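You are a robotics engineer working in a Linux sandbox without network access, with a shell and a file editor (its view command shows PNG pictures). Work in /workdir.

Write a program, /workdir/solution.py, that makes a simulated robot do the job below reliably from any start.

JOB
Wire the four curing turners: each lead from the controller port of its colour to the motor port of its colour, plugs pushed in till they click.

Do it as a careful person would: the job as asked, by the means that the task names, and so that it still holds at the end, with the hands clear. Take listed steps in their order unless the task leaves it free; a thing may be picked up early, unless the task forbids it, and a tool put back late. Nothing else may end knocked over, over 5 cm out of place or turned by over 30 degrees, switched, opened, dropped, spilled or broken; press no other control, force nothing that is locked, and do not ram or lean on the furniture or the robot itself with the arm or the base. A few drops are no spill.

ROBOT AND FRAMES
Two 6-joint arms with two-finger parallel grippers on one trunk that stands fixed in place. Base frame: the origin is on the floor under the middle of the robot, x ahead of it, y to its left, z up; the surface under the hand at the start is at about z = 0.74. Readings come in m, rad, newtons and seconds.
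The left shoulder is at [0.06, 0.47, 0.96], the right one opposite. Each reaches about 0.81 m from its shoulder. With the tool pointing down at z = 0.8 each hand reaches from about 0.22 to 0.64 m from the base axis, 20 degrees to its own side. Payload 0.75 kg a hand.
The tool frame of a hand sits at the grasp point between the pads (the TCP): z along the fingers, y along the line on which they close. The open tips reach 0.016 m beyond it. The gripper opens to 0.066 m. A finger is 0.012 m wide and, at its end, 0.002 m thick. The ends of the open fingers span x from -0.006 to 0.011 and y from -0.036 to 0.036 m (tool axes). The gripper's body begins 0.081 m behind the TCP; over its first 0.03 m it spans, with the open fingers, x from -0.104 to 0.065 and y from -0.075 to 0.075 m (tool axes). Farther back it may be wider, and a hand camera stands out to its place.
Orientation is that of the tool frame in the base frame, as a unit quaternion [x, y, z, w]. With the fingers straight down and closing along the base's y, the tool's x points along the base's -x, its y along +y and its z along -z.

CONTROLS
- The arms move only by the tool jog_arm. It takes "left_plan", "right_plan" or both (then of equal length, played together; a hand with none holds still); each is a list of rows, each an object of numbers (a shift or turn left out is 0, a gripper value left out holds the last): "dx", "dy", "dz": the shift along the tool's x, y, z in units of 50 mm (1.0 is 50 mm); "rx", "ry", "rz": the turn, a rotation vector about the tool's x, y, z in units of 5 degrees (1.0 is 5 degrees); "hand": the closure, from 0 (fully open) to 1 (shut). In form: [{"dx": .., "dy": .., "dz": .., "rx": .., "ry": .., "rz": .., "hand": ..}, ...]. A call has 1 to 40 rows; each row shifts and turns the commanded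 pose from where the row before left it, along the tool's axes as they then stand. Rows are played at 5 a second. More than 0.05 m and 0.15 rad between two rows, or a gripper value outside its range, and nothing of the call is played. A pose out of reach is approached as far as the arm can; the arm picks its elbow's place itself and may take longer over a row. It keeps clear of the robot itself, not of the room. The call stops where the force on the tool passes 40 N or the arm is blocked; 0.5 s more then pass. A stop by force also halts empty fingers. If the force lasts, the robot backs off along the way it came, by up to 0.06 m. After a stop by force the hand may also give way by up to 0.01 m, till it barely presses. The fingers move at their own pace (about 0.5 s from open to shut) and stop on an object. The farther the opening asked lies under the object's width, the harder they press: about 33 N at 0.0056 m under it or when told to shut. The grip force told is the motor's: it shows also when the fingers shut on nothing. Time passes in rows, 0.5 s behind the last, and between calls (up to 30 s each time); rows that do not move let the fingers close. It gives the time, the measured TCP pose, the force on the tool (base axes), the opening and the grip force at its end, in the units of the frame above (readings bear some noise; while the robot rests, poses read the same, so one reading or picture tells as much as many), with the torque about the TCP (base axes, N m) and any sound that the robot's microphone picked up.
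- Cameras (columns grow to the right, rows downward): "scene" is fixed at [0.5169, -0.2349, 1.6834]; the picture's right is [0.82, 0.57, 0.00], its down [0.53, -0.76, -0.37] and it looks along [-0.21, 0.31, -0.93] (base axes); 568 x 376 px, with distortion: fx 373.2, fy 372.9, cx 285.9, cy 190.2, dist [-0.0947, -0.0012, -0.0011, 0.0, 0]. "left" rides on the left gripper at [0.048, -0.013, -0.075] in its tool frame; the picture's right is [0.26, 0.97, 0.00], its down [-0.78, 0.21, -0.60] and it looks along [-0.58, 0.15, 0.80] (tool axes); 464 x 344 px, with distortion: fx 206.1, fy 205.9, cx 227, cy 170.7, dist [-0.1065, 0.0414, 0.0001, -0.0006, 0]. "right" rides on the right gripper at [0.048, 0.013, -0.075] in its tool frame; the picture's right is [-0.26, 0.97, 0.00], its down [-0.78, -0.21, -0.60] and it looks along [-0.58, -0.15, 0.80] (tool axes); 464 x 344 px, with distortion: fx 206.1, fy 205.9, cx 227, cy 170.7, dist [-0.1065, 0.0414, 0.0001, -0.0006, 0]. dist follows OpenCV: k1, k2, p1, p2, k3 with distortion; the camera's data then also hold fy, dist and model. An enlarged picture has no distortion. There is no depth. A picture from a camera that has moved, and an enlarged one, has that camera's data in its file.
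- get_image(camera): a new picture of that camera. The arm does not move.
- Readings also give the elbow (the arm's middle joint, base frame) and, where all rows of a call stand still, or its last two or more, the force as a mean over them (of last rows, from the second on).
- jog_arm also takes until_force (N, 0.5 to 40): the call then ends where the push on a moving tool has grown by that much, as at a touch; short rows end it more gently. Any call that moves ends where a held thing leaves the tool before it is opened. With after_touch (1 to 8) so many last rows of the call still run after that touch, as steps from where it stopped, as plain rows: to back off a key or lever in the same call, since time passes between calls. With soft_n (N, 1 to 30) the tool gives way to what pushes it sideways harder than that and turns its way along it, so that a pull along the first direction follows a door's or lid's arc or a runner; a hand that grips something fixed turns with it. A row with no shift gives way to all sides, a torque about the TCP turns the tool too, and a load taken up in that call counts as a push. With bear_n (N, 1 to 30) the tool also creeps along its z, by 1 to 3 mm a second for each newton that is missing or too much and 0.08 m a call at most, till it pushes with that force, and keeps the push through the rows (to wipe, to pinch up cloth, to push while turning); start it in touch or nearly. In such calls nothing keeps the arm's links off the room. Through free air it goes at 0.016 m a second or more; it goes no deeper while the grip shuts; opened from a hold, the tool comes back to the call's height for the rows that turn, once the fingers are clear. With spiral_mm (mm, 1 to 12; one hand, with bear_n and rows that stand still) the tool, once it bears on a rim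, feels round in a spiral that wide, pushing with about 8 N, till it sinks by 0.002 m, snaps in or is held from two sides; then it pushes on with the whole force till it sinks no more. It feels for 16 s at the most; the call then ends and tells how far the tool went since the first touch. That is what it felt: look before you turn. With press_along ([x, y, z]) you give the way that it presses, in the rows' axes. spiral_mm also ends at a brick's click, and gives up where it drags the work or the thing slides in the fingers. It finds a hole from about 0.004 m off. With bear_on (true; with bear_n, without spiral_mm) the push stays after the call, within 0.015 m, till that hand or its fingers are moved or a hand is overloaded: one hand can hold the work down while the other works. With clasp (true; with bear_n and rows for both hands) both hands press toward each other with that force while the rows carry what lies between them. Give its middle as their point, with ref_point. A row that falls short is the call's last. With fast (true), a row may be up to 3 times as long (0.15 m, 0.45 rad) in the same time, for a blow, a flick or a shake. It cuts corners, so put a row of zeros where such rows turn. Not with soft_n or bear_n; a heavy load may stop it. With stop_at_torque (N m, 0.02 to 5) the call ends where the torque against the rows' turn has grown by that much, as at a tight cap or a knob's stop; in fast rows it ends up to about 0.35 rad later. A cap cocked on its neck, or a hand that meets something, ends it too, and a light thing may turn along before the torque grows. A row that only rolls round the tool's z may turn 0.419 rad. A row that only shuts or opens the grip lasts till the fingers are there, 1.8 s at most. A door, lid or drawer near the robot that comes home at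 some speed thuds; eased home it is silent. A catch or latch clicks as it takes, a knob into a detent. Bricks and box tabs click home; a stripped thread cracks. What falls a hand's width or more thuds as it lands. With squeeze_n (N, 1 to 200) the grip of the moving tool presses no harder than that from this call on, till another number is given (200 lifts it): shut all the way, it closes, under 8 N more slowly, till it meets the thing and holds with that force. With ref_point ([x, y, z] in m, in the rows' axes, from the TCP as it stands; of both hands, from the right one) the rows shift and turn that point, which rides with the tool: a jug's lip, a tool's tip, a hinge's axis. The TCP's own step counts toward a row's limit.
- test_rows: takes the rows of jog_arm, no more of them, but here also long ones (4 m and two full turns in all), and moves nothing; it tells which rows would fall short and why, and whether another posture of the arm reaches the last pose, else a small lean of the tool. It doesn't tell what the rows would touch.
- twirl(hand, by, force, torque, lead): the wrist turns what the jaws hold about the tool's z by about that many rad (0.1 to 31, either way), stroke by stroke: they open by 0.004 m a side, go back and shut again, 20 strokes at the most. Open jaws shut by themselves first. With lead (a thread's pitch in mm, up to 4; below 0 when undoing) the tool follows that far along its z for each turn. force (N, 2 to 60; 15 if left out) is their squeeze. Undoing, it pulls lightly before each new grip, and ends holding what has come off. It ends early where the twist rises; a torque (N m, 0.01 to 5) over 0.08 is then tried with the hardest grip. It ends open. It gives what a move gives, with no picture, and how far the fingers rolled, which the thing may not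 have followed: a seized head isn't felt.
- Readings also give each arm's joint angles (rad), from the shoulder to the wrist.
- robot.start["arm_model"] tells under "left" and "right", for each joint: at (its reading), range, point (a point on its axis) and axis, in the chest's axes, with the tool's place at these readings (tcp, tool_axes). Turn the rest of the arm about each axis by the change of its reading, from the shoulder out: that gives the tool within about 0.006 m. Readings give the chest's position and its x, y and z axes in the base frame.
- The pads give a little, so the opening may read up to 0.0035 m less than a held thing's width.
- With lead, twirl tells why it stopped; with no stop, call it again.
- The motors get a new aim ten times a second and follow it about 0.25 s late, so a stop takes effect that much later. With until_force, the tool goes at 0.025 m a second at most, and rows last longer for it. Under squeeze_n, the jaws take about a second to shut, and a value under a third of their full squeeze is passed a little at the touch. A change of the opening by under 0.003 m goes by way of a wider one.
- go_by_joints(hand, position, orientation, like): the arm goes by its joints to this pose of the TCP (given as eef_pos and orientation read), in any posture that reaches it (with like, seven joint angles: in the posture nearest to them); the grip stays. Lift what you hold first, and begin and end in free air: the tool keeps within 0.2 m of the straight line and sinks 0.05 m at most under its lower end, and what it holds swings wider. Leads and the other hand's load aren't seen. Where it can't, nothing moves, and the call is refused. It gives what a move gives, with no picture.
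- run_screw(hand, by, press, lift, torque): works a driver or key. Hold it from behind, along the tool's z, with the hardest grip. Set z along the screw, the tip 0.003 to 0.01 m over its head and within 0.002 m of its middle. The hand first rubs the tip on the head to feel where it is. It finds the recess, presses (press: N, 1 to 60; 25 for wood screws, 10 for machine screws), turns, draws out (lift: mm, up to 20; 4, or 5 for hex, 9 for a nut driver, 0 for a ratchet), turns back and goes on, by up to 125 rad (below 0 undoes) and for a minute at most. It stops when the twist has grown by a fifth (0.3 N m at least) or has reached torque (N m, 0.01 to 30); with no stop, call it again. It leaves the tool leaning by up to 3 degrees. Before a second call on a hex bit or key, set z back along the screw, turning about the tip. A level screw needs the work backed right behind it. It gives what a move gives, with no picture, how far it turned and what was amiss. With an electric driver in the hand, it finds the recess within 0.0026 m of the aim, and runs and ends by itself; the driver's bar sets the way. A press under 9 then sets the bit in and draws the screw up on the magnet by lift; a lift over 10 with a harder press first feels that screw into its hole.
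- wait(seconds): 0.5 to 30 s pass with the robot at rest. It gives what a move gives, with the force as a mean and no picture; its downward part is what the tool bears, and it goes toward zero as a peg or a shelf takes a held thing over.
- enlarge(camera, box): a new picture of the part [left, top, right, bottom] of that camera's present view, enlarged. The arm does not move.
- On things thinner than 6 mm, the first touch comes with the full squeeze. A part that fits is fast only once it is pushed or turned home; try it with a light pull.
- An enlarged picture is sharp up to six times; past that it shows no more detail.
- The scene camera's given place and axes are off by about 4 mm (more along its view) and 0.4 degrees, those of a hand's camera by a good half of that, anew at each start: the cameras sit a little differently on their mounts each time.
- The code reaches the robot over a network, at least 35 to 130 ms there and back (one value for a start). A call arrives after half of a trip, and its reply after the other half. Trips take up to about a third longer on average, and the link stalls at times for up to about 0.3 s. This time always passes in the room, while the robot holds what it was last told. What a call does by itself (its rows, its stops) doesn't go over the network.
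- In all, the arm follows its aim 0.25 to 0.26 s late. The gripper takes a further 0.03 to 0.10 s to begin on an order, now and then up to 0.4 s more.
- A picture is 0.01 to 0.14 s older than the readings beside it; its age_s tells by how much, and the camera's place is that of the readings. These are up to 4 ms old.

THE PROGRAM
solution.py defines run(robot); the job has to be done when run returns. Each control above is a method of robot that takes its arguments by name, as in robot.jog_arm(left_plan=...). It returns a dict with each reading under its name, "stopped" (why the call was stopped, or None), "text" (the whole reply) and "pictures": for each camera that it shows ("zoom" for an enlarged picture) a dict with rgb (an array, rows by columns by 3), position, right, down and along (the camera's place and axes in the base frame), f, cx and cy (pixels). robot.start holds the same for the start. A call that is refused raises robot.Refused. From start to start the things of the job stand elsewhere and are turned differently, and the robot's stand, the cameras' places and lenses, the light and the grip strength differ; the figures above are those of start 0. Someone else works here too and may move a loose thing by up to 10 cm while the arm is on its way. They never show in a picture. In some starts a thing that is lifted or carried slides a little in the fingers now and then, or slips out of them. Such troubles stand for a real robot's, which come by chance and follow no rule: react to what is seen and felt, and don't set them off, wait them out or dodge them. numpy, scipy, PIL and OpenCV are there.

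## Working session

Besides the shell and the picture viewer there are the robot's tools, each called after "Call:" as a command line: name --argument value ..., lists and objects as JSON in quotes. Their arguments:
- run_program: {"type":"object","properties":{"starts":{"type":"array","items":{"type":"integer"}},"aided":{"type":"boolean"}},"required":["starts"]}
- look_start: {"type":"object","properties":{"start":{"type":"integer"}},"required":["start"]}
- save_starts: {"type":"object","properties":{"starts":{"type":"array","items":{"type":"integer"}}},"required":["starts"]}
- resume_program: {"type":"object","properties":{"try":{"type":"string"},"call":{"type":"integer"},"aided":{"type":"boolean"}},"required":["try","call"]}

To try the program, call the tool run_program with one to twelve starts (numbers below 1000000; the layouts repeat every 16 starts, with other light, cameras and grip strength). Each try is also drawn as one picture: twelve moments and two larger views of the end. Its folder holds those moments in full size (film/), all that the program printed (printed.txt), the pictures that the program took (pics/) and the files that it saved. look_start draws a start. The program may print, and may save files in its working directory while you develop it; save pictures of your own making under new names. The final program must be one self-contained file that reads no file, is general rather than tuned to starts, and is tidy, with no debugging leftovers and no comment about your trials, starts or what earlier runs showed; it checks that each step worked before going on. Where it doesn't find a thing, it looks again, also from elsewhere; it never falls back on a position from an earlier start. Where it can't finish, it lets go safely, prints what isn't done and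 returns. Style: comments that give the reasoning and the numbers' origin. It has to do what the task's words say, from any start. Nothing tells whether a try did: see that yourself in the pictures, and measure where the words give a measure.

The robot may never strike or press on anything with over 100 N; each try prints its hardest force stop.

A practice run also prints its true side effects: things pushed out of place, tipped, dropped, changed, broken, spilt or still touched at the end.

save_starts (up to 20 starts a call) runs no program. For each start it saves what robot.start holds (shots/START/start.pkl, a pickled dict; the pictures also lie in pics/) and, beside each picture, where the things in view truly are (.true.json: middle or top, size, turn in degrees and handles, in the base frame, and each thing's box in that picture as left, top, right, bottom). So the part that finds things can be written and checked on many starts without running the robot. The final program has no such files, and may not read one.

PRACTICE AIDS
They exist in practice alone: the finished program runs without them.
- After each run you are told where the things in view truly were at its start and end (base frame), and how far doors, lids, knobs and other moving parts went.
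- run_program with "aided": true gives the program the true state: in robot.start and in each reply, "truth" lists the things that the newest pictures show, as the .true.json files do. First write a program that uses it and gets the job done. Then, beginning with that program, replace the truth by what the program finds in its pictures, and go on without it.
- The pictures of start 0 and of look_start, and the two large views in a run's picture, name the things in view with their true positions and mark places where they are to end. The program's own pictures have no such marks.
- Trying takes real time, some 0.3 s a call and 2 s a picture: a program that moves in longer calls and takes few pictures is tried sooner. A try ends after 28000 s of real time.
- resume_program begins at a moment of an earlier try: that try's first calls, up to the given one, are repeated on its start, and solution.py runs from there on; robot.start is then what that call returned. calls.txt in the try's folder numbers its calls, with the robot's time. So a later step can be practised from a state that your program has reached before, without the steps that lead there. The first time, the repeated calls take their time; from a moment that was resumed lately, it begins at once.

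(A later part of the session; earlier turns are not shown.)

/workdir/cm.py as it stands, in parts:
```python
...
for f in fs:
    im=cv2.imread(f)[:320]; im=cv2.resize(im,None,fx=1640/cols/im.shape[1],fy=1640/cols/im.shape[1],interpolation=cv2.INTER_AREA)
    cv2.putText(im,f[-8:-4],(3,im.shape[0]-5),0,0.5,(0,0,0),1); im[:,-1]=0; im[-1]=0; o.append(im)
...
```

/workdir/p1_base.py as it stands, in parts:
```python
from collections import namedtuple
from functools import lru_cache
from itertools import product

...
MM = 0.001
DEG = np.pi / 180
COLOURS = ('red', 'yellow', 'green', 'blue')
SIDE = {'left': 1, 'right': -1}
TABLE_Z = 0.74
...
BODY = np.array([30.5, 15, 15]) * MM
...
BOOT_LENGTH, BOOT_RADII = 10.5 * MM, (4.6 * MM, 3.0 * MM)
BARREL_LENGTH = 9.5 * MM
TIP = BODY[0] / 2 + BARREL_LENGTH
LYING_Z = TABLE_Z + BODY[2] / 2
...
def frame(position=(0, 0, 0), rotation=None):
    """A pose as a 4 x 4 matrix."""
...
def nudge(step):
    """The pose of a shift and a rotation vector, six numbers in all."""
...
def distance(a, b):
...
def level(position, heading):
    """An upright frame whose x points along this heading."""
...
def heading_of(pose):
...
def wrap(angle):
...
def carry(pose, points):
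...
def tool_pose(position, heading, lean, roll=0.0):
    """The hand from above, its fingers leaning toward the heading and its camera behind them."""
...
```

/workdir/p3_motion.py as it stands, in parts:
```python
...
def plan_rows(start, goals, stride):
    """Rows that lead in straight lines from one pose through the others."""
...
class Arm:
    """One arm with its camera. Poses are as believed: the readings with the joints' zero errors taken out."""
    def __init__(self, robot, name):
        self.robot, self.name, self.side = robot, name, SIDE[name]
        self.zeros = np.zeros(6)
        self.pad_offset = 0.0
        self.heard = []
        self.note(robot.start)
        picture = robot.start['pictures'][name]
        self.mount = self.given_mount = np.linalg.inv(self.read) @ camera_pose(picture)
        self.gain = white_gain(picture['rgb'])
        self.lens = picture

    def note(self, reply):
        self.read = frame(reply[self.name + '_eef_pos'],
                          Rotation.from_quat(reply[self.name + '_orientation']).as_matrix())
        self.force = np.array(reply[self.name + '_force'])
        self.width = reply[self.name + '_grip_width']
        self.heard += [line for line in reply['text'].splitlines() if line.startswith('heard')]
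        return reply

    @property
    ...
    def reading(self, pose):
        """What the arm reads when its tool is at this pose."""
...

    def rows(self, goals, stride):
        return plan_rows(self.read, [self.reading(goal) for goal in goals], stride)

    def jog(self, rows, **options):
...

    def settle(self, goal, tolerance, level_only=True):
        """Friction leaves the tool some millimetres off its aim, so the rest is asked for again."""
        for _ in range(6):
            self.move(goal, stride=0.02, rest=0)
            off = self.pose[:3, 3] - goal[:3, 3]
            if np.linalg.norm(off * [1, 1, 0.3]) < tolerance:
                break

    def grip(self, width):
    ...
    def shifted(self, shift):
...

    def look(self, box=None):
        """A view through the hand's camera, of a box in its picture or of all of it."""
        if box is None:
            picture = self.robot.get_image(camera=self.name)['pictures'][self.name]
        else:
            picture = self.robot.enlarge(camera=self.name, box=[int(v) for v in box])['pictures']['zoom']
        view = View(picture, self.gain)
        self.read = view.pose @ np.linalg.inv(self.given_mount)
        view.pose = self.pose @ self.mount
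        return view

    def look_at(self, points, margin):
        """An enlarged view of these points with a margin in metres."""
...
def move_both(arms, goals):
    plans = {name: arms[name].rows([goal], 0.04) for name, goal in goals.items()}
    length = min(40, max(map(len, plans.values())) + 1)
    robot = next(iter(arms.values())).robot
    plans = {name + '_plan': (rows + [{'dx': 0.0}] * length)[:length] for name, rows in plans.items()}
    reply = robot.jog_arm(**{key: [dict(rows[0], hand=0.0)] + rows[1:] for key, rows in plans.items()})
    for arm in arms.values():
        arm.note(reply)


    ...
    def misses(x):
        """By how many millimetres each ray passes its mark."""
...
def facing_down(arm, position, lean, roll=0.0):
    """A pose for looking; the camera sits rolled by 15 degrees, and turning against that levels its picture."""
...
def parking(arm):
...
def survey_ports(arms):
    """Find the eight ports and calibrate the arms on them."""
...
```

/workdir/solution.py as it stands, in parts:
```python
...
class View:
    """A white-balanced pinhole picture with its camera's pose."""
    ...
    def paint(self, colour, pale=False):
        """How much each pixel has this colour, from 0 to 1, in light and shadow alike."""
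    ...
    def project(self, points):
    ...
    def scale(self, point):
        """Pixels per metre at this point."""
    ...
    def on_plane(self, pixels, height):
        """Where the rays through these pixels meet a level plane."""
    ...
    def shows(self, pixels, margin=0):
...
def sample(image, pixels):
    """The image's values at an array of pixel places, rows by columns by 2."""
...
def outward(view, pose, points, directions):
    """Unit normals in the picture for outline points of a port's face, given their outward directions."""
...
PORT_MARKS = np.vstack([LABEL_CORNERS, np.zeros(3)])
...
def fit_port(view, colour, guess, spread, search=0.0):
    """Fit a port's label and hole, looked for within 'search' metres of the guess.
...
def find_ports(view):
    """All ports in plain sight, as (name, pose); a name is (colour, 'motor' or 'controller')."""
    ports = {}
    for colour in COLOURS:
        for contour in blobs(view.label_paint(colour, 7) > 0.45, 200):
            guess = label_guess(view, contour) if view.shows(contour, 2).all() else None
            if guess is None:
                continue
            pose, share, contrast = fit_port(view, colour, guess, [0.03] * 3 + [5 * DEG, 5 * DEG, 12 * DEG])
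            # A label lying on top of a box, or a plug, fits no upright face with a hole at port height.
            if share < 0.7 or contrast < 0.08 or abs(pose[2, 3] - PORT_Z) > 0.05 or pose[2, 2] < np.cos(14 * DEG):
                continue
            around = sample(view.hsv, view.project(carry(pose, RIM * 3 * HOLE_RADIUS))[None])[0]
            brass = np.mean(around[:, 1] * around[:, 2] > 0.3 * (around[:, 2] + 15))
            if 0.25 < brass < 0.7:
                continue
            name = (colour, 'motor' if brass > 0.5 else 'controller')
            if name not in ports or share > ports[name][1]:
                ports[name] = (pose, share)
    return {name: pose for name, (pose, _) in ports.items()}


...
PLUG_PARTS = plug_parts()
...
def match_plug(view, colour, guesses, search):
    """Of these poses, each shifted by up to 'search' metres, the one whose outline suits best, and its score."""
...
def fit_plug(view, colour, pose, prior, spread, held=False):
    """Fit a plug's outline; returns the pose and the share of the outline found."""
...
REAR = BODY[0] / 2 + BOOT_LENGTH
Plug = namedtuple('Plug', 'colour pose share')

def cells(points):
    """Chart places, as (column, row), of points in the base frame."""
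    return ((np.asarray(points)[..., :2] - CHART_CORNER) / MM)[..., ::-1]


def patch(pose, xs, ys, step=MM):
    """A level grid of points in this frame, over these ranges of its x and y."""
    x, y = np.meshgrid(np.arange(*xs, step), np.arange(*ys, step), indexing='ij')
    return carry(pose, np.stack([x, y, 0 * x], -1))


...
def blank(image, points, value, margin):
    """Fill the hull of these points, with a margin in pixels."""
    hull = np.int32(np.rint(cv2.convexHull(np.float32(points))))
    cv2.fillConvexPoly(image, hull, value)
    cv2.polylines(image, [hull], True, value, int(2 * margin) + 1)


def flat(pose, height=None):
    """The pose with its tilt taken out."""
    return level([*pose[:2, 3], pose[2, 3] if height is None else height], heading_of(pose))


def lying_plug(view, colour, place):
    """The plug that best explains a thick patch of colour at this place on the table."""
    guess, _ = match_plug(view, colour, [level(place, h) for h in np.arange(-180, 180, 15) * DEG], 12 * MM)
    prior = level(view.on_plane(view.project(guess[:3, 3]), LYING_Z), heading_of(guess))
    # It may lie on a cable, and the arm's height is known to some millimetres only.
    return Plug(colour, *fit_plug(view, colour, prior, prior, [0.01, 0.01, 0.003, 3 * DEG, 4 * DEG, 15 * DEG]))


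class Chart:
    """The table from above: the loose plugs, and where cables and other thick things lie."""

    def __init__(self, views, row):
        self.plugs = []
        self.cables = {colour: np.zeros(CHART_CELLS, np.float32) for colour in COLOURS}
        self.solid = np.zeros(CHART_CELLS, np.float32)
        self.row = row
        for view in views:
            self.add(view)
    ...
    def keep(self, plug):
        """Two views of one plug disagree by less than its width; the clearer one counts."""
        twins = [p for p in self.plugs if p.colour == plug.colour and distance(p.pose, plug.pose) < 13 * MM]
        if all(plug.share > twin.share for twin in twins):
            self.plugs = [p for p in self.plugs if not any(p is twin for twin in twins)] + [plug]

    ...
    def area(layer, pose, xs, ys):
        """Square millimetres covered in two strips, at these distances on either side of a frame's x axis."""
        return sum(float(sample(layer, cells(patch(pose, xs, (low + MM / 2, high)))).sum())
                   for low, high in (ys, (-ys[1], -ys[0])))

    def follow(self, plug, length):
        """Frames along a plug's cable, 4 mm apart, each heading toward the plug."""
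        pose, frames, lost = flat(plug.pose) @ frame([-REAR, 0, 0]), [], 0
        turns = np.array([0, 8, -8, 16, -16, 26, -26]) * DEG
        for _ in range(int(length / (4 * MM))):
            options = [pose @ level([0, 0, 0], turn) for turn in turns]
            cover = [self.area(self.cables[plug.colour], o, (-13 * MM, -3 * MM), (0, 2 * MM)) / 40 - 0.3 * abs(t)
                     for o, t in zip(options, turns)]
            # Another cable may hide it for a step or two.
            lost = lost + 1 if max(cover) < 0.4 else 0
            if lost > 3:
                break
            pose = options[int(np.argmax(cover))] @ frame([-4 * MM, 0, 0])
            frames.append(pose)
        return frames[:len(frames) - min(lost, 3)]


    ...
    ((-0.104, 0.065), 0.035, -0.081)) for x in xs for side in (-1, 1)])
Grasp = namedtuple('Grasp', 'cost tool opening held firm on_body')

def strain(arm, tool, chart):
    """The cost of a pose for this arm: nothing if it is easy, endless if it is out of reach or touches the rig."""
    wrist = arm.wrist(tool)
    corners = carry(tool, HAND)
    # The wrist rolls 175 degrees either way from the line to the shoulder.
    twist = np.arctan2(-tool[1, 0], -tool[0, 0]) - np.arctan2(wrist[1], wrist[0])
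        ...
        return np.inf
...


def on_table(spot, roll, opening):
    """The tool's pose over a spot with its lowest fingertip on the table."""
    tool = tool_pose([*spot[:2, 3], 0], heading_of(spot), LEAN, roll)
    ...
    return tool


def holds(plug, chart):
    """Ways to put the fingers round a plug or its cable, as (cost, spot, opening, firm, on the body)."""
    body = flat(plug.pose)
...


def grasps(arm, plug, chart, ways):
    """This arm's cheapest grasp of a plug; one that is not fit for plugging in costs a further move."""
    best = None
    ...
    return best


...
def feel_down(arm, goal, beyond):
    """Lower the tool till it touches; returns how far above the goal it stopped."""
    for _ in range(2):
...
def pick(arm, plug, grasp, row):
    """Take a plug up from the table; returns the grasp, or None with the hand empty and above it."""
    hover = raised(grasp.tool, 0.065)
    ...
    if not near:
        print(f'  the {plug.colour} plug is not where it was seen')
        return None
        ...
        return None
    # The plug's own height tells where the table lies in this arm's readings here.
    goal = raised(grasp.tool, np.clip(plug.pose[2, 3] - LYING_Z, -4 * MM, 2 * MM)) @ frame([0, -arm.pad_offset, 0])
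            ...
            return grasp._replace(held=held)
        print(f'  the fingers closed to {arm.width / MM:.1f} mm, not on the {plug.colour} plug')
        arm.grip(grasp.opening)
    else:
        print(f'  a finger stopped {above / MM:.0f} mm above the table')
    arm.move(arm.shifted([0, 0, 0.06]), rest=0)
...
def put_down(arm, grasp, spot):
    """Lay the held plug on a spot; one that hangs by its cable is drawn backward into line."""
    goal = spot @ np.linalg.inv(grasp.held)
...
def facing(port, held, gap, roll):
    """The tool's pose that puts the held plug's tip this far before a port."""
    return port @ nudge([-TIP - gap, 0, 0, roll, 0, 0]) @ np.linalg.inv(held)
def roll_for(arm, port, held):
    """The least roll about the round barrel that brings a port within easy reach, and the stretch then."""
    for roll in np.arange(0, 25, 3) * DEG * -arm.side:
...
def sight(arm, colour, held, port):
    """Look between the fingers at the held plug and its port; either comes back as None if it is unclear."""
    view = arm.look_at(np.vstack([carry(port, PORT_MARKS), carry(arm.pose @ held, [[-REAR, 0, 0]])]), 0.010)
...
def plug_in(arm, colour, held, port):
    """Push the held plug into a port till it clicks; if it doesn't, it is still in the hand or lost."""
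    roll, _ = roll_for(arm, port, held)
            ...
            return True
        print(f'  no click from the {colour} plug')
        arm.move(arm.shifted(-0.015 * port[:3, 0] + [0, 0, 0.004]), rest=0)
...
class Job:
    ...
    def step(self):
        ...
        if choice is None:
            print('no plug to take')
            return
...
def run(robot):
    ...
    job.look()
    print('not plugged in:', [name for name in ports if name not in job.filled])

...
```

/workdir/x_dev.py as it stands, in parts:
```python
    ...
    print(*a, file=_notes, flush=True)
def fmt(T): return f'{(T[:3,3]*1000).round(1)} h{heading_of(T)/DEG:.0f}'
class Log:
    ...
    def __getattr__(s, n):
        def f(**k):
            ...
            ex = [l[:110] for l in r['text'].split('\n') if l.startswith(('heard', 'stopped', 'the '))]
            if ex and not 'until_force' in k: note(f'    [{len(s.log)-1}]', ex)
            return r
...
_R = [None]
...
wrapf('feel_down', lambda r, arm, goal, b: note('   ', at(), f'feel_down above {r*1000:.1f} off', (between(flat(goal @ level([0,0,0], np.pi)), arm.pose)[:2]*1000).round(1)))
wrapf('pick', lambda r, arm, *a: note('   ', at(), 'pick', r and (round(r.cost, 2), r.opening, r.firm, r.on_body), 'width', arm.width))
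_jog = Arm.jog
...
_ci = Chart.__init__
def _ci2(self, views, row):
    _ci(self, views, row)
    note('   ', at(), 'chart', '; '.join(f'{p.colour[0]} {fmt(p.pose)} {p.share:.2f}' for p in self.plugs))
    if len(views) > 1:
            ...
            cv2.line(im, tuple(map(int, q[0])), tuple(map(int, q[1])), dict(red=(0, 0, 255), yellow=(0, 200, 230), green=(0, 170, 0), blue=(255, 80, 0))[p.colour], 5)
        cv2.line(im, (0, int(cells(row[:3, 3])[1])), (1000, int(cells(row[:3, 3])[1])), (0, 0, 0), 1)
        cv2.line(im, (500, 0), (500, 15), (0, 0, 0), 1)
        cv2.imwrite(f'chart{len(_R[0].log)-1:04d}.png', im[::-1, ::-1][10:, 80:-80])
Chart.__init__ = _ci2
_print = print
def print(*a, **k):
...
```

```bash
cd /workdir
cat > p4_table.py <<'E'
# ---------------------------------------------------------------- the rig and the table

# The chart's cells are 1 mm; it spans the table before the ports and to the right of the rig.
CHART_CORNER, CHART_CELLS = np.array([0.17, -0.85]), (530, 1350)
CABLE_RADIUS = 2.25 * MM
REAR = BODY[0] / 2 + BOOT_LENGTH
Plug = namedtuple('Plug', 'colour pose share')


class Rig:
    """The row of ports and which of them hold a plug. Its frame has x into the faces and y to the left."""

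    def __init__(self, ports):
        self.ports, self.filled = ports, set()
        self.row = level(np.mean([port[:3, 3] for port in ports.values()], axis=0),
                         np.mean([heading_of(port) for port in ports.values()]))
        # A motor's foot reaches 45 mm beyond its port.
        self.right_end = min(map(self.across, ports.values())) - 0.045

    def local(self, points):
        return (points - self.row[:3, 3]) @ self.row[:3, :3]

    def across(self, pose):
        return self.local(pose[:3, 3])[1]

    def spot(self, depth, across, heading=0.0):
        """A plug's pose on the table, this far before the faces and to the left of the rig's middle."""
        return self.row @ level([-depth, across, LYING_Z - self.row[2, 3]], heading)

    def clearance(self, points):
        """How far these points lie before the rig or to its right."""
        local = self.local(points)
        return np.maximum(-local[..., 0], self.right_end - local[..., 1])

    def seat(self, name):
        """A plug's pose when it is home in this port."""
        return self.ports[name] @ frame([-BODY[0] / 2, 0, 0])

    def free_ports(self, colour):
        """From right to left."""
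        names = [name for name in self.ports if name[0] == colour and name not in self.filled]
        return sorted(names, key=lambda name: self.across(self.ports[name]))

    def shows_plug(self, view, name):
        """Whether the rear half of a seated plug has its colour; None if it is out of this view."""
        pixels = view.project(patch(self.seat(name), (-0.014, 0), (-0.004, 0.004)))
        return sample(view.paint(name[0]), pixels).mean() > 0.4 if view.shows(pixels).all() else None


def cells(points):
    """Chart places, as (column, row), of points in the base frame."""
    return ((np.asarray(points)[..., :2] - CHART_CORNER) / MM)[..., ::-1]


def patch(pose, xs, ys, step=MM):
    """A level grid of points in this frame, over these ranges of its x and y."""
    x, y = np.meshgrid(np.arange(*xs, step), np.arange(*ys, step), indexing='ij')
    return carry(pose, np.stack([x, y, 0 * x], -1))


def blank(image, points, value, margin):
    """Fill the hull of these points, with a margin in pixels."""
    hull = np.int32(np.rint(cv2.convexHull(np.float32(points))))
    cv2.fillConvexPoly(image, hull, value)
    cv2.polylines(image, [hull], True, value, int(2 * margin) + 1)


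def flat(pose, height=None):
    """The pose with its tilt taken out."""
    return level([*pose[:2, 3], pose[2, 3] if height is None else height], heading_of(pose))


def lying_plug(view, colour, place):
    """The plug that best explains a thick patch of colour at this place on the table."""
    guess, _ = match_plug(view, colour, [level(place, h) for h in np.arange(-180, 180, 15) * DEG], 12 * MM)
    prior = level(view.on_plane(view.project(guess[:3, 3]), LYING_Z), heading_of(guess))
    # It may lie on a cable, and the arm's height is known to some millimetres only.
    return Plug(colour, *fit_plug(view, colour, prior, prior, [0.01, 0.01, 0.003, 3 * DEG, 4 * DEG, 15 * DEG]))


class Chart:
    """The table from above: the loose plugs, and where cables and other thick things lie."""

    def __init__(self, views, rig):
        self.rig, self.plugs = rig, []
        self.cables = {colour: np.zeros(CHART_CELLS, np.float32) for colour in COLOURS}
        self.solid = np.zeros(CHART_CELLS, np.float32)
        for view in views:
            self.add(view)
        for plug in self.plugs:
            for part in PLUG_PARTS:
                blank(self.solid, cells(carry(plug.pose, part)), 1, 0)
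        self.any_cable = np.max(list(self.cables.values()), axis=0)

    def add(self, view):
        corners = cells(view.on_plane(view.size * np.array([[0, 0], [0, 1], [1, 0], [1, 1]]), TABLE_Z))
        low = np.clip(corners.min(0)[::-1], 0, np.array(CHART_CELLS) - 20).astype(int)
        high = np.clip(corners.max(0)[::-1], low + 20, CHART_CELLS).astype(int)
        window = np.s_[low[0]:high[0], low[1]:high[1]]
        grid = patch(frame([*CHART_CORNER, LYING_Z]), *np.column_stack([low, high - 0.5]) * MM)
        pixels, low_pixels = (np.float32(view.project(grid - [0, 0, sink])) for sink in (0, BODY[2] / 2 - CABLE_RADIUS))
        seen = view.shows(pixels) & (self.rig.clearance(grid) > 2 * MM)
        for colour in COLOURS:
            rest = view.paint(colour).copy()
            thickness = cv2.distanceTransform(np.uint8((sample(rest, pixels) > 0.5) & seen), cv2.DIST_L2, 5)
            for _ in range(6):
                # A body is 15 mm thick; two cables side by side make 9 mm.
                cell = np.unravel_index(thickness.argmax(), thickness.shape)
                if thickness[cell] < 4.5:
                    break
                cv2.circle(thickness, (int(cell[1]), int(cell[0])), 12, 0, -1)
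                plug = lying_plug(view, colour, grid[cell])
                if plug.share < 0.5 or self.rig.clearance(plug.pose[:3, 3]) < 4 * MM:
                    continue
                self.keep(plug)
                for part in PLUG_PARTS:
                    corners = carry(plug.pose, part)
                    blank(rest, view.project(corners), 0, 1.5 * MM * view.scale(plug.pose[:3, 3]))
                    blank(thickness, cells(corners) - low[::-1], 0, 2)
            lumps = cv2.morphologyEx(sample(rest, pixels) * seen, cv2.MORPH_OPEN, np.ones((10, 10)))
            for layer, found in ((self.cables[colour], sample(rest, low_pixels) * seen), (self.solid, lumps)):
                layer[window] = np.maximum(layer[window], found)

    def keep(self, plug):
        """Two views of one plug disagree by less than its width; the clearer one counts."""
        twins = [p for p in self.plugs if p.colour == plug.colour and distance(p.pose, plug.pose) < 15 * MM]
        if all(plug.share > twin.share for twin in twins):
            self.plugs = [p for p in self.plugs if not any(p is twin for twin in twins)] + [plug]

    def loose(self, colour):
        """The clearest plugs of a lead, one for each of its free ports at the most, from right to left."""
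        plugs = sorted((p for p in self.plugs if p.colour == colour), key=lambda p: -p.share)
        return sorted(plugs[:len(self.rig.free_ports(colour))], key=lambda p: self.rig.across(p.pose))

    @staticmethod
    def area(layer, pose, xs, ys):
        """Square millimetres covered in two strips, at these distances on either side of a frame's x axis."""
        return sum(float(sample(layer, cells(patch(pose, xs, (low + MM / 2, high)))).sum())
                   for low, high in (ys, (-ys[1], -ys[0])))

    def follow(self, plug, length):
        """Frames along a plug's cable, 4 mm apart, each heading toward the plug."""
        pose, frames, lost = flat(plug.pose) @ frame([-REAR, 0, 0]), [], 0
        turns = np.array([0, 8, -8, 16, -16, 26, -26]) * DEG
        for _ in range(int(length / (4 * MM))):
            options = [pose @ level([0, 0, 0], turn) for turn in turns]
            cover = [self.area(self.cables[plug.colour], o, (-13 * MM, -3 * MM), (0, 2 * MM)) / 40 - 0.3 * abs(t)
                     for o, t in zip(options, turns)]
            # Another cable may hide it for a step or two.
            lost = lost + 1 if max(cover) < 0.4 else 0
            if lost > 3:
                break
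            pose = options[int(np.argmax(cover))] @ frame([-4 * MM, 0, 0])
            frames.append(pose)
        return frames[:len(frames) - min(lost, 3)]


E
cat > p5_hands.py <<'E'
# ---------------------------------------------------------------- taking hold

LEAN = 22 * DEG
EASY_STRETCH, FULL_STRETCH = 0.55, 0.585
RIG_TOP = 0.84
CARRY_Z = 0.88
LANE_DEPTH = 0.15
# The hand's cross-sections in the tool's frame, as (z, least x, greatest x, half the width), with the fingers
# 28 mm apart: the body, the rack the fingers run on, their middle and their tips.
HAND = np.array([[-0.11, -0.104, 0.065, 0.075], [-0.081, -0.03, 0.03, 0.075],
                 [-0.04, -0.015, 0.02, 0.04], [0.016, -0.006, 0.011, 0.016]])
HAND_CORNERS = np.array([[x, side * y, z] for z, *xs, y in HAND for x in xs for side in (-1, 1)]
                        + [[x, side * 0.035, -0.081] for x in (-0.104, 0.065) for side in (-1, 1)])
Grasp = namedtuple('Grasp', 'cost tool opening held firm on_body')


def knocks_plug(tool, rig):
    """Whether the hand, coming straight down to this pose, meets a plug that is home."""
    cores = [carry(rig.seat(name), [x, 0, -rise]) for name in rig.filled for x in (0.006, -0.006, -0.016)
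             for rise in (0, 0.015, 0.03)]
    x, y, z = carry(np.linalg.inv(tool), np.reshape(cores, (-1, 3))).T
    least, greatest, half = (np.interp(z, HAND[:, 0], column) for column in HAND[:, 1:].T)
    # Half a plug's width and 4 mm for the arm's error.
    margin = 11.5 * MM
    return np.any((z < 0.016 + margin) & (x > least - margin) & (x < greatest + margin) & (np.abs(y) < half + margin))


def strain(arm, tool, rig):
    """The cost of a pose for this arm: nothing if it is easy, endless if it is out of reach or touches the rig."""
    stretch = arm.stretch(tool)
    if stretch > FULL_STRETCH or abs(arm.twist(tool)) > 155 * DEG:
        return np.inf
    corners = carry(tool, HAND_CORNERS)
    # The robot's deck ends at x = 0.15.
    if (corners[:, 0].min() < 0.17 or np.any((rig.clearance(corners) < 12 * MM) & (corners[:, 2] < RIG_TOP + 5 * MM))
            or knocks_plug(tool, rig)):
        return np.inf
    return 0.5 * max(0, stretch - EASY_STRETCH) / (FULL_STRETCH - EASY_STRETCH)


def on_table(spot, roll, opening):
    """The tool's pose over a spot with its lowest fingertip on the table."""
    tool = tool_pose([*spot[:2, 3], 0], heading_of(spot), LEAN, roll)
    tips = [[x, y, 0.016] for x in (-0.006, 0.011) for y in (-opening / 2, opening / 2)]
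    tool[2, 3] = TABLE_Z - carry(tool, tips)[:, 2].min()
    return tool


def holds(plug, chart):
    """Ways to put the fingers round a plug or its cable, as (cost, spot, opening, firm, on the body)."""
    body = flat(plug.pose)
    foreign = np.max([layer for colour, layer in chart.cables.items() if colour != plug.colour], axis=0)
    # The leaning fingers cover about 10 mm to either side of the TCP, and 6 mm outward from the pads.
    span = (-10 * MM, 10 * MM)
    for along in (-4, 1, -9, 10, -16):
        spot = body @ frame([along * MM, 0, 0])
        # Only a hold near the middle both takes a push and leaves the plug's front free.
        firm = -10 < along < 2
        across = chart.area(chart.any_cable, spot, span, (0, 5 * MM))
        for opening in (28 * MM, 22 * MM):
            flanks = (9.5 * MM, opening / 2 + 6 * MM)
            cost = (chart.area(chart.solid, spot, span, flanks) / 8 + across / 10
                    + chart.area(chart.any_cable, spot, span, flanks) / 250
                    + 0.01 * abs(along + 4) + 0.3 * (opening < 25 * MM))
            yield cost, spot, opening, firm, True
    for number, spot in list(enumerate(chart.follow(plug, 0.14)))[2::2]:
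        opening = 16 * MM
        cost = (chart.area(chart.solid, spot, span, (0, opening / 2 + 6 * MM)) / 8
                + chart.area(foreign, spot, span, (0, opening / 2 + 3 * MM)) / 15
                + chart.area(chart.cables[plug.colour], spot, span, (6 * MM, opening / 2 + 3 * MM)) / 15)
        # The farther from the plug, the less it is known where the plug will come to lie.
        yield cost + 0.6 + 0.06 * number, spot @ frame([-3 * MM, 0, 0]), opening, False, False


def best_grasp(arm, plug, chart, misses):
    """This arm's cheapest grasp of a plug; one that is not fit for plugging in costs a further move."""
    best = None
    for cost, spot, opening, firm, on_body in holds(plug, chart):
        cost += 1.5 * sum(np.linalg.norm(miss[:2] - spot[:2, 3]) < 16 * MM for miss in misses)
        for turn, roll in product((0, np.pi), np.array([0, 12, -12]) * DEG):
            total = cost + 0.6 * bool(roll) + 2.0 * (not firm or bool(turn)) + 0.5 * bool(turn)
            if best and total > best.cost:
                continue
            turned = spot @ level([0, 0, 0], turn)
            tool = on_table(turned, roll, opening)
            total += strain(arm, tool, chart.rig)
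            if total < (best.cost if best else np.inf):
                held = np.linalg.inv(on_table(turned, 0, opening)) @ flat(plug.pose, LYING_Z)
                best = Grasp(total, tool, opening, held, firm and not turn, on_body)
    return best


def raised(pose, height):
    return frame([0, 0, height]) @ pose


def at_height(pose, z):
    return raised(pose, z - pose[2, 3])


def feel_down(arm, goal, beyond):
    """Lower the tool till it touches; returns how far above the goal it stopped."""
    for _ in range(2):
        # A joint that turns round can pass for a touch, so a stop too high up is tried once more.
        arm.move(arm.shifted([0, 0, goal[2, 3] - beyond - arm.pose[2, 3]]), stride=0.005, rest=0, until_force=6)
        if arm.pose[2, 3] - goal[2, 3] < 4 * MM:
            break
    return arm.pose[2, 3] - goal[2, 3]


def has_hold(arm, on_body):
    """The pads give, so a body reads about 13.8 mm and a cable 2.5 mm."""
    return 0.0115 < arm.width < 0.0155 if on_body else 0.001 < arm.width < 0.008


def pick(arm, plug, grasp, rig, misses):
    """Take a plug up from the table; returns the grasp, or None with the hand empty and above it."""
    hover = raised(grasp.tool, 0.07)
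    arm.move(raised(hover, 0.06), hover, width=grasp.opening, stride=0.04, rest=2)
    chart = Chart([arm.look_at([carry(plug.pose, [0.01, 0, 0]), carry(plug.pose, [-0.04, 0, 0]),
                                grasp.tool[:3, 3]], 0.04)], rig)
    near = [p for p in chart.plugs if p.colour == plug.colour and distance(p.pose, plug.pose) < 0.03]
    if not near:
        print(f'  the {plug.colour} plug is not where it was seen')
        return None
    plug = min(near, key=lambda p: distance(p.pose, plug.pose))
    grasp = best_grasp(arm, plug, chart, misses)
    if grasp is None:
        print(f'  the {plug.colour} plug is out of reach')
        return None
    # The plug's own height tells where the table lies in this arm's readings here.
    goal = raised(grasp.tool, np.clip(plug.pose[2, 3] - LYING_Z, -4 * MM, 2 * MM)) @ frame([0, -arm.pad_offset, 0])
    arm.move(at_height(goal, arm.pose[2, 3]), raised(goal, 0.032), width=grasp.opening, rest=0)
    arm.settle(raised(goal, 0.021), 1.5 * MM)
    above = feel_down(arm, goal, 8 * MM)
    if above < 8 * MM:
        arm.move(arm.shifted([0, 0, 1.5 * MM]), rest=0)
        arm.grip(0)
        if has_hold(arm, grasp.on_body):
            shift = np.linalg.inv(arm.pose) @ frame(goal[:3, 3] - arm.pose[:3, 3]) @ arm.pose
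            held = frame(shift[:3, 3] * [1, 0, 1]) @ grasp.held
            # A plug near the faces is drawn out from under the seated ones before it goes up.
            back = rig.row[:3, 0] * min(0, rig.clearance(carry(plug.pose, [[TIP, 0, 0], [-REAR, 0, 0]])).min() - 0.05)
            arm.move(arm.shifted(back + [0, 0, 0.006]), at_height(arm.shifted(back), CARRY_Z), rest=0)
            return grasp._replace(held=held)
        print(f'  the fingers closed to {arm.width / MM:.1f} mm, not on the {plug.colour} plug')
        arm.grip(grasp.opening)
    else:
        print(f'  a finger stopped {above / MM:.0f} mm above the table')
    arm.move(arm.shifted([0, 0, 0.07]), rest=0)
    return None


def travel(arm, rig, goal):
    """Carry the held plug to above a goal. Sideways it goes along a lane, so the trailing plug keeps off the rig."""
    start, goal = at_height(arm.pose, CARRY_Z), at_height(goal, CARRY_Z)
    (start_x, start_y, _), (goal_x, goal_y, _) = rig.local(start[:3, 3]), rig.local(goal[:3, 3])
    way = [start, goal]
    if abs(goal_y - start_y) > 0.08:
        corners = ((start_x, 0.75 * start_y + 0.25 * goal_y), (goal_x, goal_y))
        way[1:1] = [at_height(frame(rig.spot(max(-x, LANE_DEPTH), y)[:3, 3], pose[:3, :3]), CARRY_Z)
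                    for (x, y), pose in zip(corners, way)]
    arm.move(*way, stride=0.02, rest=0)


def put_down(arm, rig, grasp, spot):
    """Lay the held plug on a spot; one that hangs by its cable is drawn backward into line."""
    goal = spot @ np.linalg.inv(grasp.held)
    start = goal if grasp.on_body else frame(0.03 * spot[:3, 0]) @ goal
    travel(arm, rig, start)
    if has_hold(arm, grasp.on_body):
        arm.move(raised(start, 0.025), raised(goal, 0.012), stride=0.02, rest=0)
        arm.settle(raised(goal, 0.012), 4 * MM)
        feel_down(arm, goal, 6 * MM)
    else:
        print('  it slipped out of the fingers')
    arm.grip(grasp.opening)
    arm.move(arm.shifted([0, 0, 0.07]), rest=0)


# ---------------------------------------------------------------- plugging in

def facing(port, held, gap, roll):
    """The tool's pose that puts the held plug's tip this far before a port."""
    return port @ nudge([-TIP - gap, 0, 0, roll, 0, 0]) @ np.linalg.inv(held)


def roll_for(arm, port, held):
    """The least roll about the round barrel that brings a port within easy reach, and the stretch then."""
    for roll in np.arange(0, 25, 3) * DEG * -arm.side:
        stretch = arm.stretch(facing(port, held, -BARREL_LENGTH, roll))
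        if stretch < EASY_STRETCH:
            break
    return roll, stretch


def sight(arm, colour, held, port):
    """Look between the fingers at the held plug and its port; either comes back as None if it is unclear."""
    view = arm.look_at(np.vstack([carry(port, PORT_MARKS), carry(arm.pose @ held, [[-REAR, 0, 0]])]), 0.010)
    tipped = [arm.pose @ held @ nudge([0, 0, 0, 0, pitch * DEG, 0]) for pitch in (0, -6, 6, -12, 12)]
    guess, _ = match_plug(view, colour, tipped, 7 * MM)
    # The pads fix its roll and heading; it can slide between them and tip.
    plug, share = fit_plug(view, colour, guess, arm.pose @ held, [0.003, 0.0025, 0.003, DEG, 5 * DEG, DEG], held=True)
    seen, label, hole = fit_port(view, colour, port, [0.008] * 3 + [1.5 * DEG] * 3, 0.012)
    if share > 0.7:
        arm.pad_offset += 0.3 * (carry(np.linalg.inv(arm.pose), plug[:3, 3])[1] - arm.pad_offset)
    return (np.linalg.inv(arm.pose) @ plug if share > 0.5 else None), (seen if label > 0.35 and hole > 0.1 else None)


def tip_before(arm, held, port):
    """The held plug's tip in the port's frame."""
    return carry(np.linalg.inv(port) @ arm.pose @ held, [TIP, 0, 0])


def push(arm, port, force, **options):
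    """Press along a port's axis; tells whether it clicked."""
    clicks = arm.clicks
    axis = [float(v) for v in arm.pose[:3, :3].T @ port[:3, 0]]
    arm.jog([{'dx': 0.0}] * 3, bear_n=force, press_along=axis, **options)
    return arm.clicks > clicks


def plug_in(arm, rig, name, held):
    """Push the held plug into a port till it clicks; if it doesn't, it is still in the hand or lost."""
    colour, port = name[0], rig.ports[name]
    roll, _ = roll_for(arm, port, held)
    travel(arm, rig, facing(port, held, 0.035, roll))
    for attempt in range(3):
        # Every step leads forward: a joint that turns round sticks and throws the tool off by a centimetre.
        arm.move(facing(port, held, 0.035, roll), rest=0)
        for gap in (0.024, 0.016, 0.010):
            if not has_hold(arm, True):
                return False
            arm.move(facing(port, held, gap, roll), rest=1)
            now, seen = sight(arm, colour, held, port)
            held, port = (held if now is None else now), (port if seen is None else seen)
        for gap in (0.007, 0.005, 0.003, 0.0015):
            arm.move(facing(port, held, gap, roll), rest=0)
            tip = tip_before(arm, held, port)
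            if tip[0] > -6 * MM and np.linalg.norm(tip[1:]) < 1.0 * MM or tip[0] > -2 * MM:
                break
        clicked = push(arm, port, 14 + 3 * attempt, spiral_mm=4 + attempt)
        if not clicked and tip_before(arm, held, port)[0] > 5 * MM:
            # The barrel is in the hole but hasn't passed the catch.
            clicked = push(arm, port, 24)
        if clicked:
            arm.grip(0.026)
            arm.move(arm.shifted([0, 0, 0.03]), arm.shifted([-0.02, 0, 0.08]), rest=0)
            return True
        print(f'  no click from the {colour} plug')
        arm.move(arm.shifted(-(0.012 + max(0, tip_before(arm, held, port)[0])) * port[:3, 0]), stride=0.01, rest=0)
    return False


E
cat > p6_job.py <<'E'
# ---------------------------------------------------------------- the job

# The cable is about 0.32 m long; its ends can lie this far apart before it pulls hard.
SLACK_SPAN = 0.26
# A wired lead's loop reaches this far from the faces.
LOOP_DEPTH = 0.21
Move = namedtuple('Move', 'cost plug arm grasp port goal takers')
# How a plug usually sits in the hand.
USUAL_HOLD = np.linalg.inv(on_table(frame([-4 * MM, 0, 0]), 0, 0)) @ frame([0, 0, LYING_Z])


class Job:
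    """Wires the leads from right to left, each into a stretch of table that has been cleared for it.

    A lead wired over a loose plug would trap it. So the leads of the left motors are first drawn aside, to the
    free table right of the rig, and come back over the finished ones. Each move is chosen from a new look.
    """

    def __init__(self, arms, rig):
        self.arms, self.rig = arms, rig
        self.order = sorted(COLOURS, key=lambda colour: rig.across(rig.ports[colour, 'controller']))
        self.late = [colour for colour in self.order if rig.across(rig.ports[colour, 'motor']) > 0]
        self.wired_once = set()
        self.misses, self.spots = [], []

    def look(self):
        rig = self.rig
        back = rig.row[0, 3] - 0.28
        move_both(self.arms, {
            'left': facing_down(self.arms['left'], [back, 0.2, 1.10], 15 * DEG, np.arctan2(rig.row[1, 3] - 0.06, 0.36)),
            'right': facing_down(self.arms['right'], [back, rig.row[1, 3] - 0.33, 1.10], 15 * DEG)})
        views = [self.arms[name].look([left, 0, left + 230, 172])
                 for name, left in (('left', 112), ('right', 214), ('right', 10))]
        for name in sorted(rig.filled):
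            if not any(rig.shows_plug(view, name) for view in views):
                print(f'the {name[0]} plug has come out of the {name[1]}')
                rig.filled.remove(name)
        return Chart(views, rig)

    def covers(self, colour, plug):
        """Whether this lead, once wired, would lie on a plug of another."""
        x, y, _ = self.rig.local(plug.pose[:3, 3])
        ends = [self.rig.across(self.rig.ports[colour, kind]) for kind in ('motor', 'controller')]
        return (colour != plug.colour and colour not in self.wired_once and -x < LOOP_DEPTH + 0.04
                and min(ends) - 0.05 < y < max(ends) + 0.05)

    def in_the_way(self, plug):
        return plug.colour in self.late and any(self.covers(c, plug) for c in self.order if c not in self.late)

    def errands(self, chart):
        """For each loose plug: how late its turn is, the plug, its port (None to set it aside) and its goal."""
        rig = self.rig
        for turn, colour in enumerate(self.order):
            plugs, ports = chart.loose(colour), rig.free_ports(colour)
            blocking = [plug for plug in plugs if self.in_the_way(plug)]
            if blocking and len(ports) == 2:
                # The lead that is needed last goes first and farthest. Its right plug leads and the other trails.
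                depth = 0.10 - 0.2 * self.late.index(colour)
                for plug in blocking:
                    trails = plug is not plugs[0]
                    goal = rig.spot(depth, rig.right_end - (0.13 if trails else 0.33))
                    yield -2 * turn + 4 * (plug is not blocking[0]), plug, None, goal
                continue
            trapped = sum(self.covers(colour, plug) for plug in chart.plugs)
            if len(plugs) < len(ports):
                ports.sort(key=lambda name: name[1] != 'motor')
            # The right plug goes to the right port, so the cable gets no twist; the motor's plug leads the way.
            for plug, name in zip(plugs, ports):
                late = 6 * (turn + 1) + 8 * trapped + 4 * (len(ports) == 2 and name[1] != 'motor') - 7 * (len(ports) == 1)
                yield late, plug, name, rig.spot(LANE_DEPTH, rig.across(rig.ports[name]))

    def choose(self, chart):
        """The next move, or None if no plug is to be had."""
        best = None
        for late, plug, port, goal in sorted(self.errands(chart), key=lambda errand: errand[0]):
            if best and late > best.cost:
                break
            takers = [arm for arm in self.arms.values() if self.reaches(arm, port, USUAL_HOLD)]
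            for arm in self.arms.values():
                grasp = best_grasp(arm, plug, chart, self.misses)
                if grasp is None:
                    continue
                cost = late + grasp.cost
                if arm not in takers:
                    cost += 2 + sum(giver is arm and colour == plug.colour for giver, colour, _ in self.spots)
                elif port:
                    roll, stretch = roll_for(arm, self.rig.ports[port], USUAL_HOLD)
                    cost += abs(roll) + 15 * max(0, stretch - EASY_STRETCH)
                if best is None or cost < best.cost:
                    best = Move(cost, plug, arm, grasp, port, goal, takers)
        return best

    def reaches(self, arm, port, held):
        return arm.side < 0 if port is None else roll_for(arm, self.rig.ports[port], held)[1] < FULL_STRETCH

    def best_spot(self, move, grasp, chart):
        """A clear spot toward the goal where this arm can lay the plug and one of the takers can pick it up."""
        rig, plug = self.rig, move.plug
        seats = [rig.seat(name) for name in rig.filled if name[0] == plug.colour]
        partners = seats + [p.pose for p in chart.loose(plug.colour) if p is not plug] + [plug.pose]
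        clutter = np.max([chart.solid * 3] + [layer * (0.3 if colour == plug.colour else 1)
                                              for colour, layer in chart.cables.items()], axis=0)
        options = []
        for depth, across in product(np.arange(-0.14, 0.22, 0.015), np.arange(rig.right_end - 0.4, 0.25, 0.015)):
            spot = rig.spot(depth, across)
            if rig.clearance(spot[:3, 3]) < 0.09 or spot[0, 3] < 0.29:
                continue
            cost = 4 * distance(spot, move.goal) + sum(15 * max(0, distance(spot, s) - SLACK_SPAN) for s in seats)
            cost += sum(colour == plug.colour and distance(spot, used) < 0.02 for _, colour, used in self.spots)
            # The springy cable stays put as a V: the farther apart its plugs, the more they point outward.
            apart = across - rig.across(partners[0])
            natural = np.sign(apart) * np.clip(5 * (abs(apart) - 0.06), 0, 55 * DEG)
            options += [(cost + 0.6 * (heading - natural) ** 2, depth, across, heading)
                        for heading in np.arange(-150, 151, 25) * DEG]
        best = (np.inf, None)
        for cost, *place in sorted(options):
            if cost > best[0]:
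                break
            spot = rig.spot(*place)
            cost += strain(move.arm, spot @ np.linalg.inv(grasp.held), rig)
            if cost < best[0]:
                cost += min([strain(arm, spot @ np.linalg.inv(USUAL_HOLD), rig) for arm in move.takers] + [5.0])
            if cost < best[0]:
                cost += (chart.area(clutter, spot, (-0.03, 0.03), (0, 0.022)) / 300
                         + chart.area(chart.solid, spot, (-0.05, 0.04), (0, 0.035)) / 400)
            if cost < best[0]:
                best = (cost, spot)
        return best[1]

    def step(self):
        chart = self.look()
        move = self.choose(chart)
        if move is None:
            print('no plug to take')
            return
        arm, plug, rig = move.arm, move.plug, self.rig
        print(f'{arm.name} hand takes the {plug.colour} plug at {plug.pose[:2, 3].round(3)} for {move.port}')
        grasp = pick(arm, plug, move.grasp, rig, self.misses)
        if grasp is None:
            self.misses.append(move.grasp.tool[:3, 3])
            return
        if (move.port and grasp.firm and self.reaches(arm, move.port, grasp.held)
                and plug_in(arm, rig, move.port, grasp.held)):
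            print(f'  clicked into the {move.port[1]}')
            rig.filled.add(move.port)
            if not rig.free_ports(plug.colour):
                self.wired_once.add(plug.colour)
        elif has_hold(arm, grasp.on_body):
            spot = self.best_spot(move, grasp, chart)
            print(f'  laid down at {spot[:2, 3].round(3)} {heading_of(spot) / DEG:.0f}')
            self.spots.append((arm, plug.colour, spot))
            put_down(arm, rig, grasp, spot)
        else:
            print(f'  the {plug.colour} plug slipped out of the fingers')
            arm.move(at_height(arm.pose, CARRY_Z), rest=0)


def run(robot):
    arms = {name: Arm(robot, name) for name in SIDE}
    move_both(arms, {name: parking(arm) for name, arm in arms.items()})
    rig = Rig(survey_ports(arms))
    job = Job(arms, rig)
    for _ in range(26):
        if len(rig.filled) == len(rig.ports):
            break
        job.step()
    job.look()
    print('not plugged in:', [name for name in rig.ports if name not in rig.filled])
E
python3 - <<'E'
import re
s=open('/workdir/p3_motion.py').read()
s=s.replace("        self.heard = []\n","        self.clicks = self.pops = 0\n")
s=s.replace("""        self.heard += [line for line in reply['text'].splitlines() if line.startswith('heard')]
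        return reply
""","""        return self.listen(reply)

    def listen(self, reply):
        \"\"\"A plug snaps as it goes home and pops as it is pulled out.\"\"\"
        heard = ' '.join(line for line in reply['text'].splitlines() if line.startswith('heard'))
        self.clicks += heard.count('snap')
        self.pops += heard.count('pop')
        return reply
""")
s=s.replace("""    def rows(self, goals, stride):
        return plan_rows(self.read, [self.reading(goal) for goal in goals], stride)
""","""    def twist(self, tool):
        \"\"\"The hand's heading from the line to the shoulder; the wrist rolls 175 degrees either way.\"\"\"
        wrist = self.wrist(tool)
        return wrap(np.arctan2(-tool[1, 0], -tool[0, 0]) - np.arctan2(wrist[1], wrist[0]))

    def rows(self, goals, stride):
        way = [self.pose]
        for goal in goals:
            turn = self.twist(way[-1]) - self.twist(goal)
            if abs(turn) > 120 * DEG:
                # The shortest turn might lead through the end of the wrist's range.
                way.append(level((way[-1] + goal)[:3, 3] / 2, turn / 2) @ frame(rotation=goal[:3, :3]))
            way.append(goal)
        return plan_rows(self.read, [self.reading(goal) for goal in way[1:]], stride)
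""")
s=s.replace("def settle(self, goal, tolerance, level_only=True):","def settle(self, goal, tolerance):")
s=s.replace("""        if box is None:
            picture = self.robot.get_image(camera=self.name)['pictures'][self.name]
        else:
            picture = self.robot.enlarge(camera=self.name, box=[int(v) for v in box])['pictures']['zoom']
        view = View(picture, self.gain)
""","""        reply = self.listen(self.robot.enlarge(camera=self.name, box=[int(v) for v in box]))
        view = View(reply['pictures']['zoom'], self.gain)
""")
s=s.replace('''    def look(self, box=None):
        """A view through the hand's camera, of a box in its picture or of all of it."""''','''    def look(self, box):
        """An enlarged view of a box in the picture of the hand's camera."""''')
s=s.replace("    length = min(40, max(map(len, plans.values())) + 1)\n","    length = min(40, max(map(len, plans.values())) + 2)\n")
open('/workdir/p3_motion.py','w').write(s)
s=open('/workdir/p1_base.py').read()
s=s.replace("from functools import lru_cache\n","")
open('/workdir/p1_base.py','w').write(s)
s=open('/workdir/x_dev.py').read()
s=s.replace("if ex and not 'until_force' in k: note","if 'until_force' in k: ex = [l for l in ex if l.startswith('heard')]\n            if any('pop' in l or 'thud' in l for l in ex): _print(len(s.log)-1, ex[0])\n            if ex: note")
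s=s.replace("def _ci2(self, views, row):\n    _ci(self, views, row)","def _ci2(self, views, rig):\n    _ci(self, views, rig); row = rig.row")
s=s.replace("""        cv2.line(im, (0, int(cells(row[:3, 3])[1])), (1000, int(cells(row[:3, 3])[1])), (0, 0, 0), 1)
        cv2.line(im, (500, 0), (500, 15), (0, 0, 0), 1)
        cv2.imwrite(f'chart{len(_R[0].log)-1:04d}.png', im[::-1, ::-1][10:, 80:-80])""","""        q = np.int32(cells(carry(row, [[0, 0.29, 0], [0, -0.29, 0], [0.3, -0.29, 0]])))
        cv2.polylines(im, [q], False, (0, 0, 0), 1)
        cv2.line(im, (850, 0), (850, 25), (0, 0, 0), 1)
        c = np.int32(cells(row[:3, 3]))
        cv2.imwrite(f'chart{len(_R[0].log)-1:04d}.png', cv2.copyMakeBorder(im, 200, 200, 200, 200, cv2.BORDER_CONSTANT)[c[1]+200-300:c[1]+200+160, c[0]+200-700:c[0]+200+330][::-1, ::-1])""")
s=s.replace("""'; '.join(f'{p.colour[0]} {fmt(p.pose)} {p.share:.2f}' for p in self.plugs))""","""'; '.join(f'{p.colour[0]} {fmt(np.linalg.inv(rig.spot(0, 0)) @ p.pose)} {p.share:.2f}' for p in self.plugs))""")
s=s.replace("def fmt(T): return f'{(T[:3,3]*1000).round(1)} h{heading_of(T)/DEG:.0f}'","def fmt(T): return f'{T[0,3]*1000:.0f},{T[1,3]*1000:.0f},{T[2,3]*1000:.0f} h{heading_of(T)/DEG:.0f}'")
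s=s.replace("r and (round(r.cost, 2), r.opening","r and (round(float(r.cost), 2), r.opening")
open('/workdir/x_dev.py','w').write(s)
s=open('/workdir/cm.py').read()
s=s.replace("cv2.imread(f)[:320]","cv2.imread(f)")
open('/workdir/cm.py','w').write(s)
E
cat build.sh; ./build.sh x_dev.py && python3 -c "import solution" && python3 -m pyflakes solution.py 2>&1 | head
```

```text
#!/bin/bash
# build.sh [extra files...] : parts + extras -> solution.py
cd /workdir; cat p[1-9]_*.py "$@" > solution.py; python3 -m py_compile solution.py
python3.13: No module named pyflakes
```

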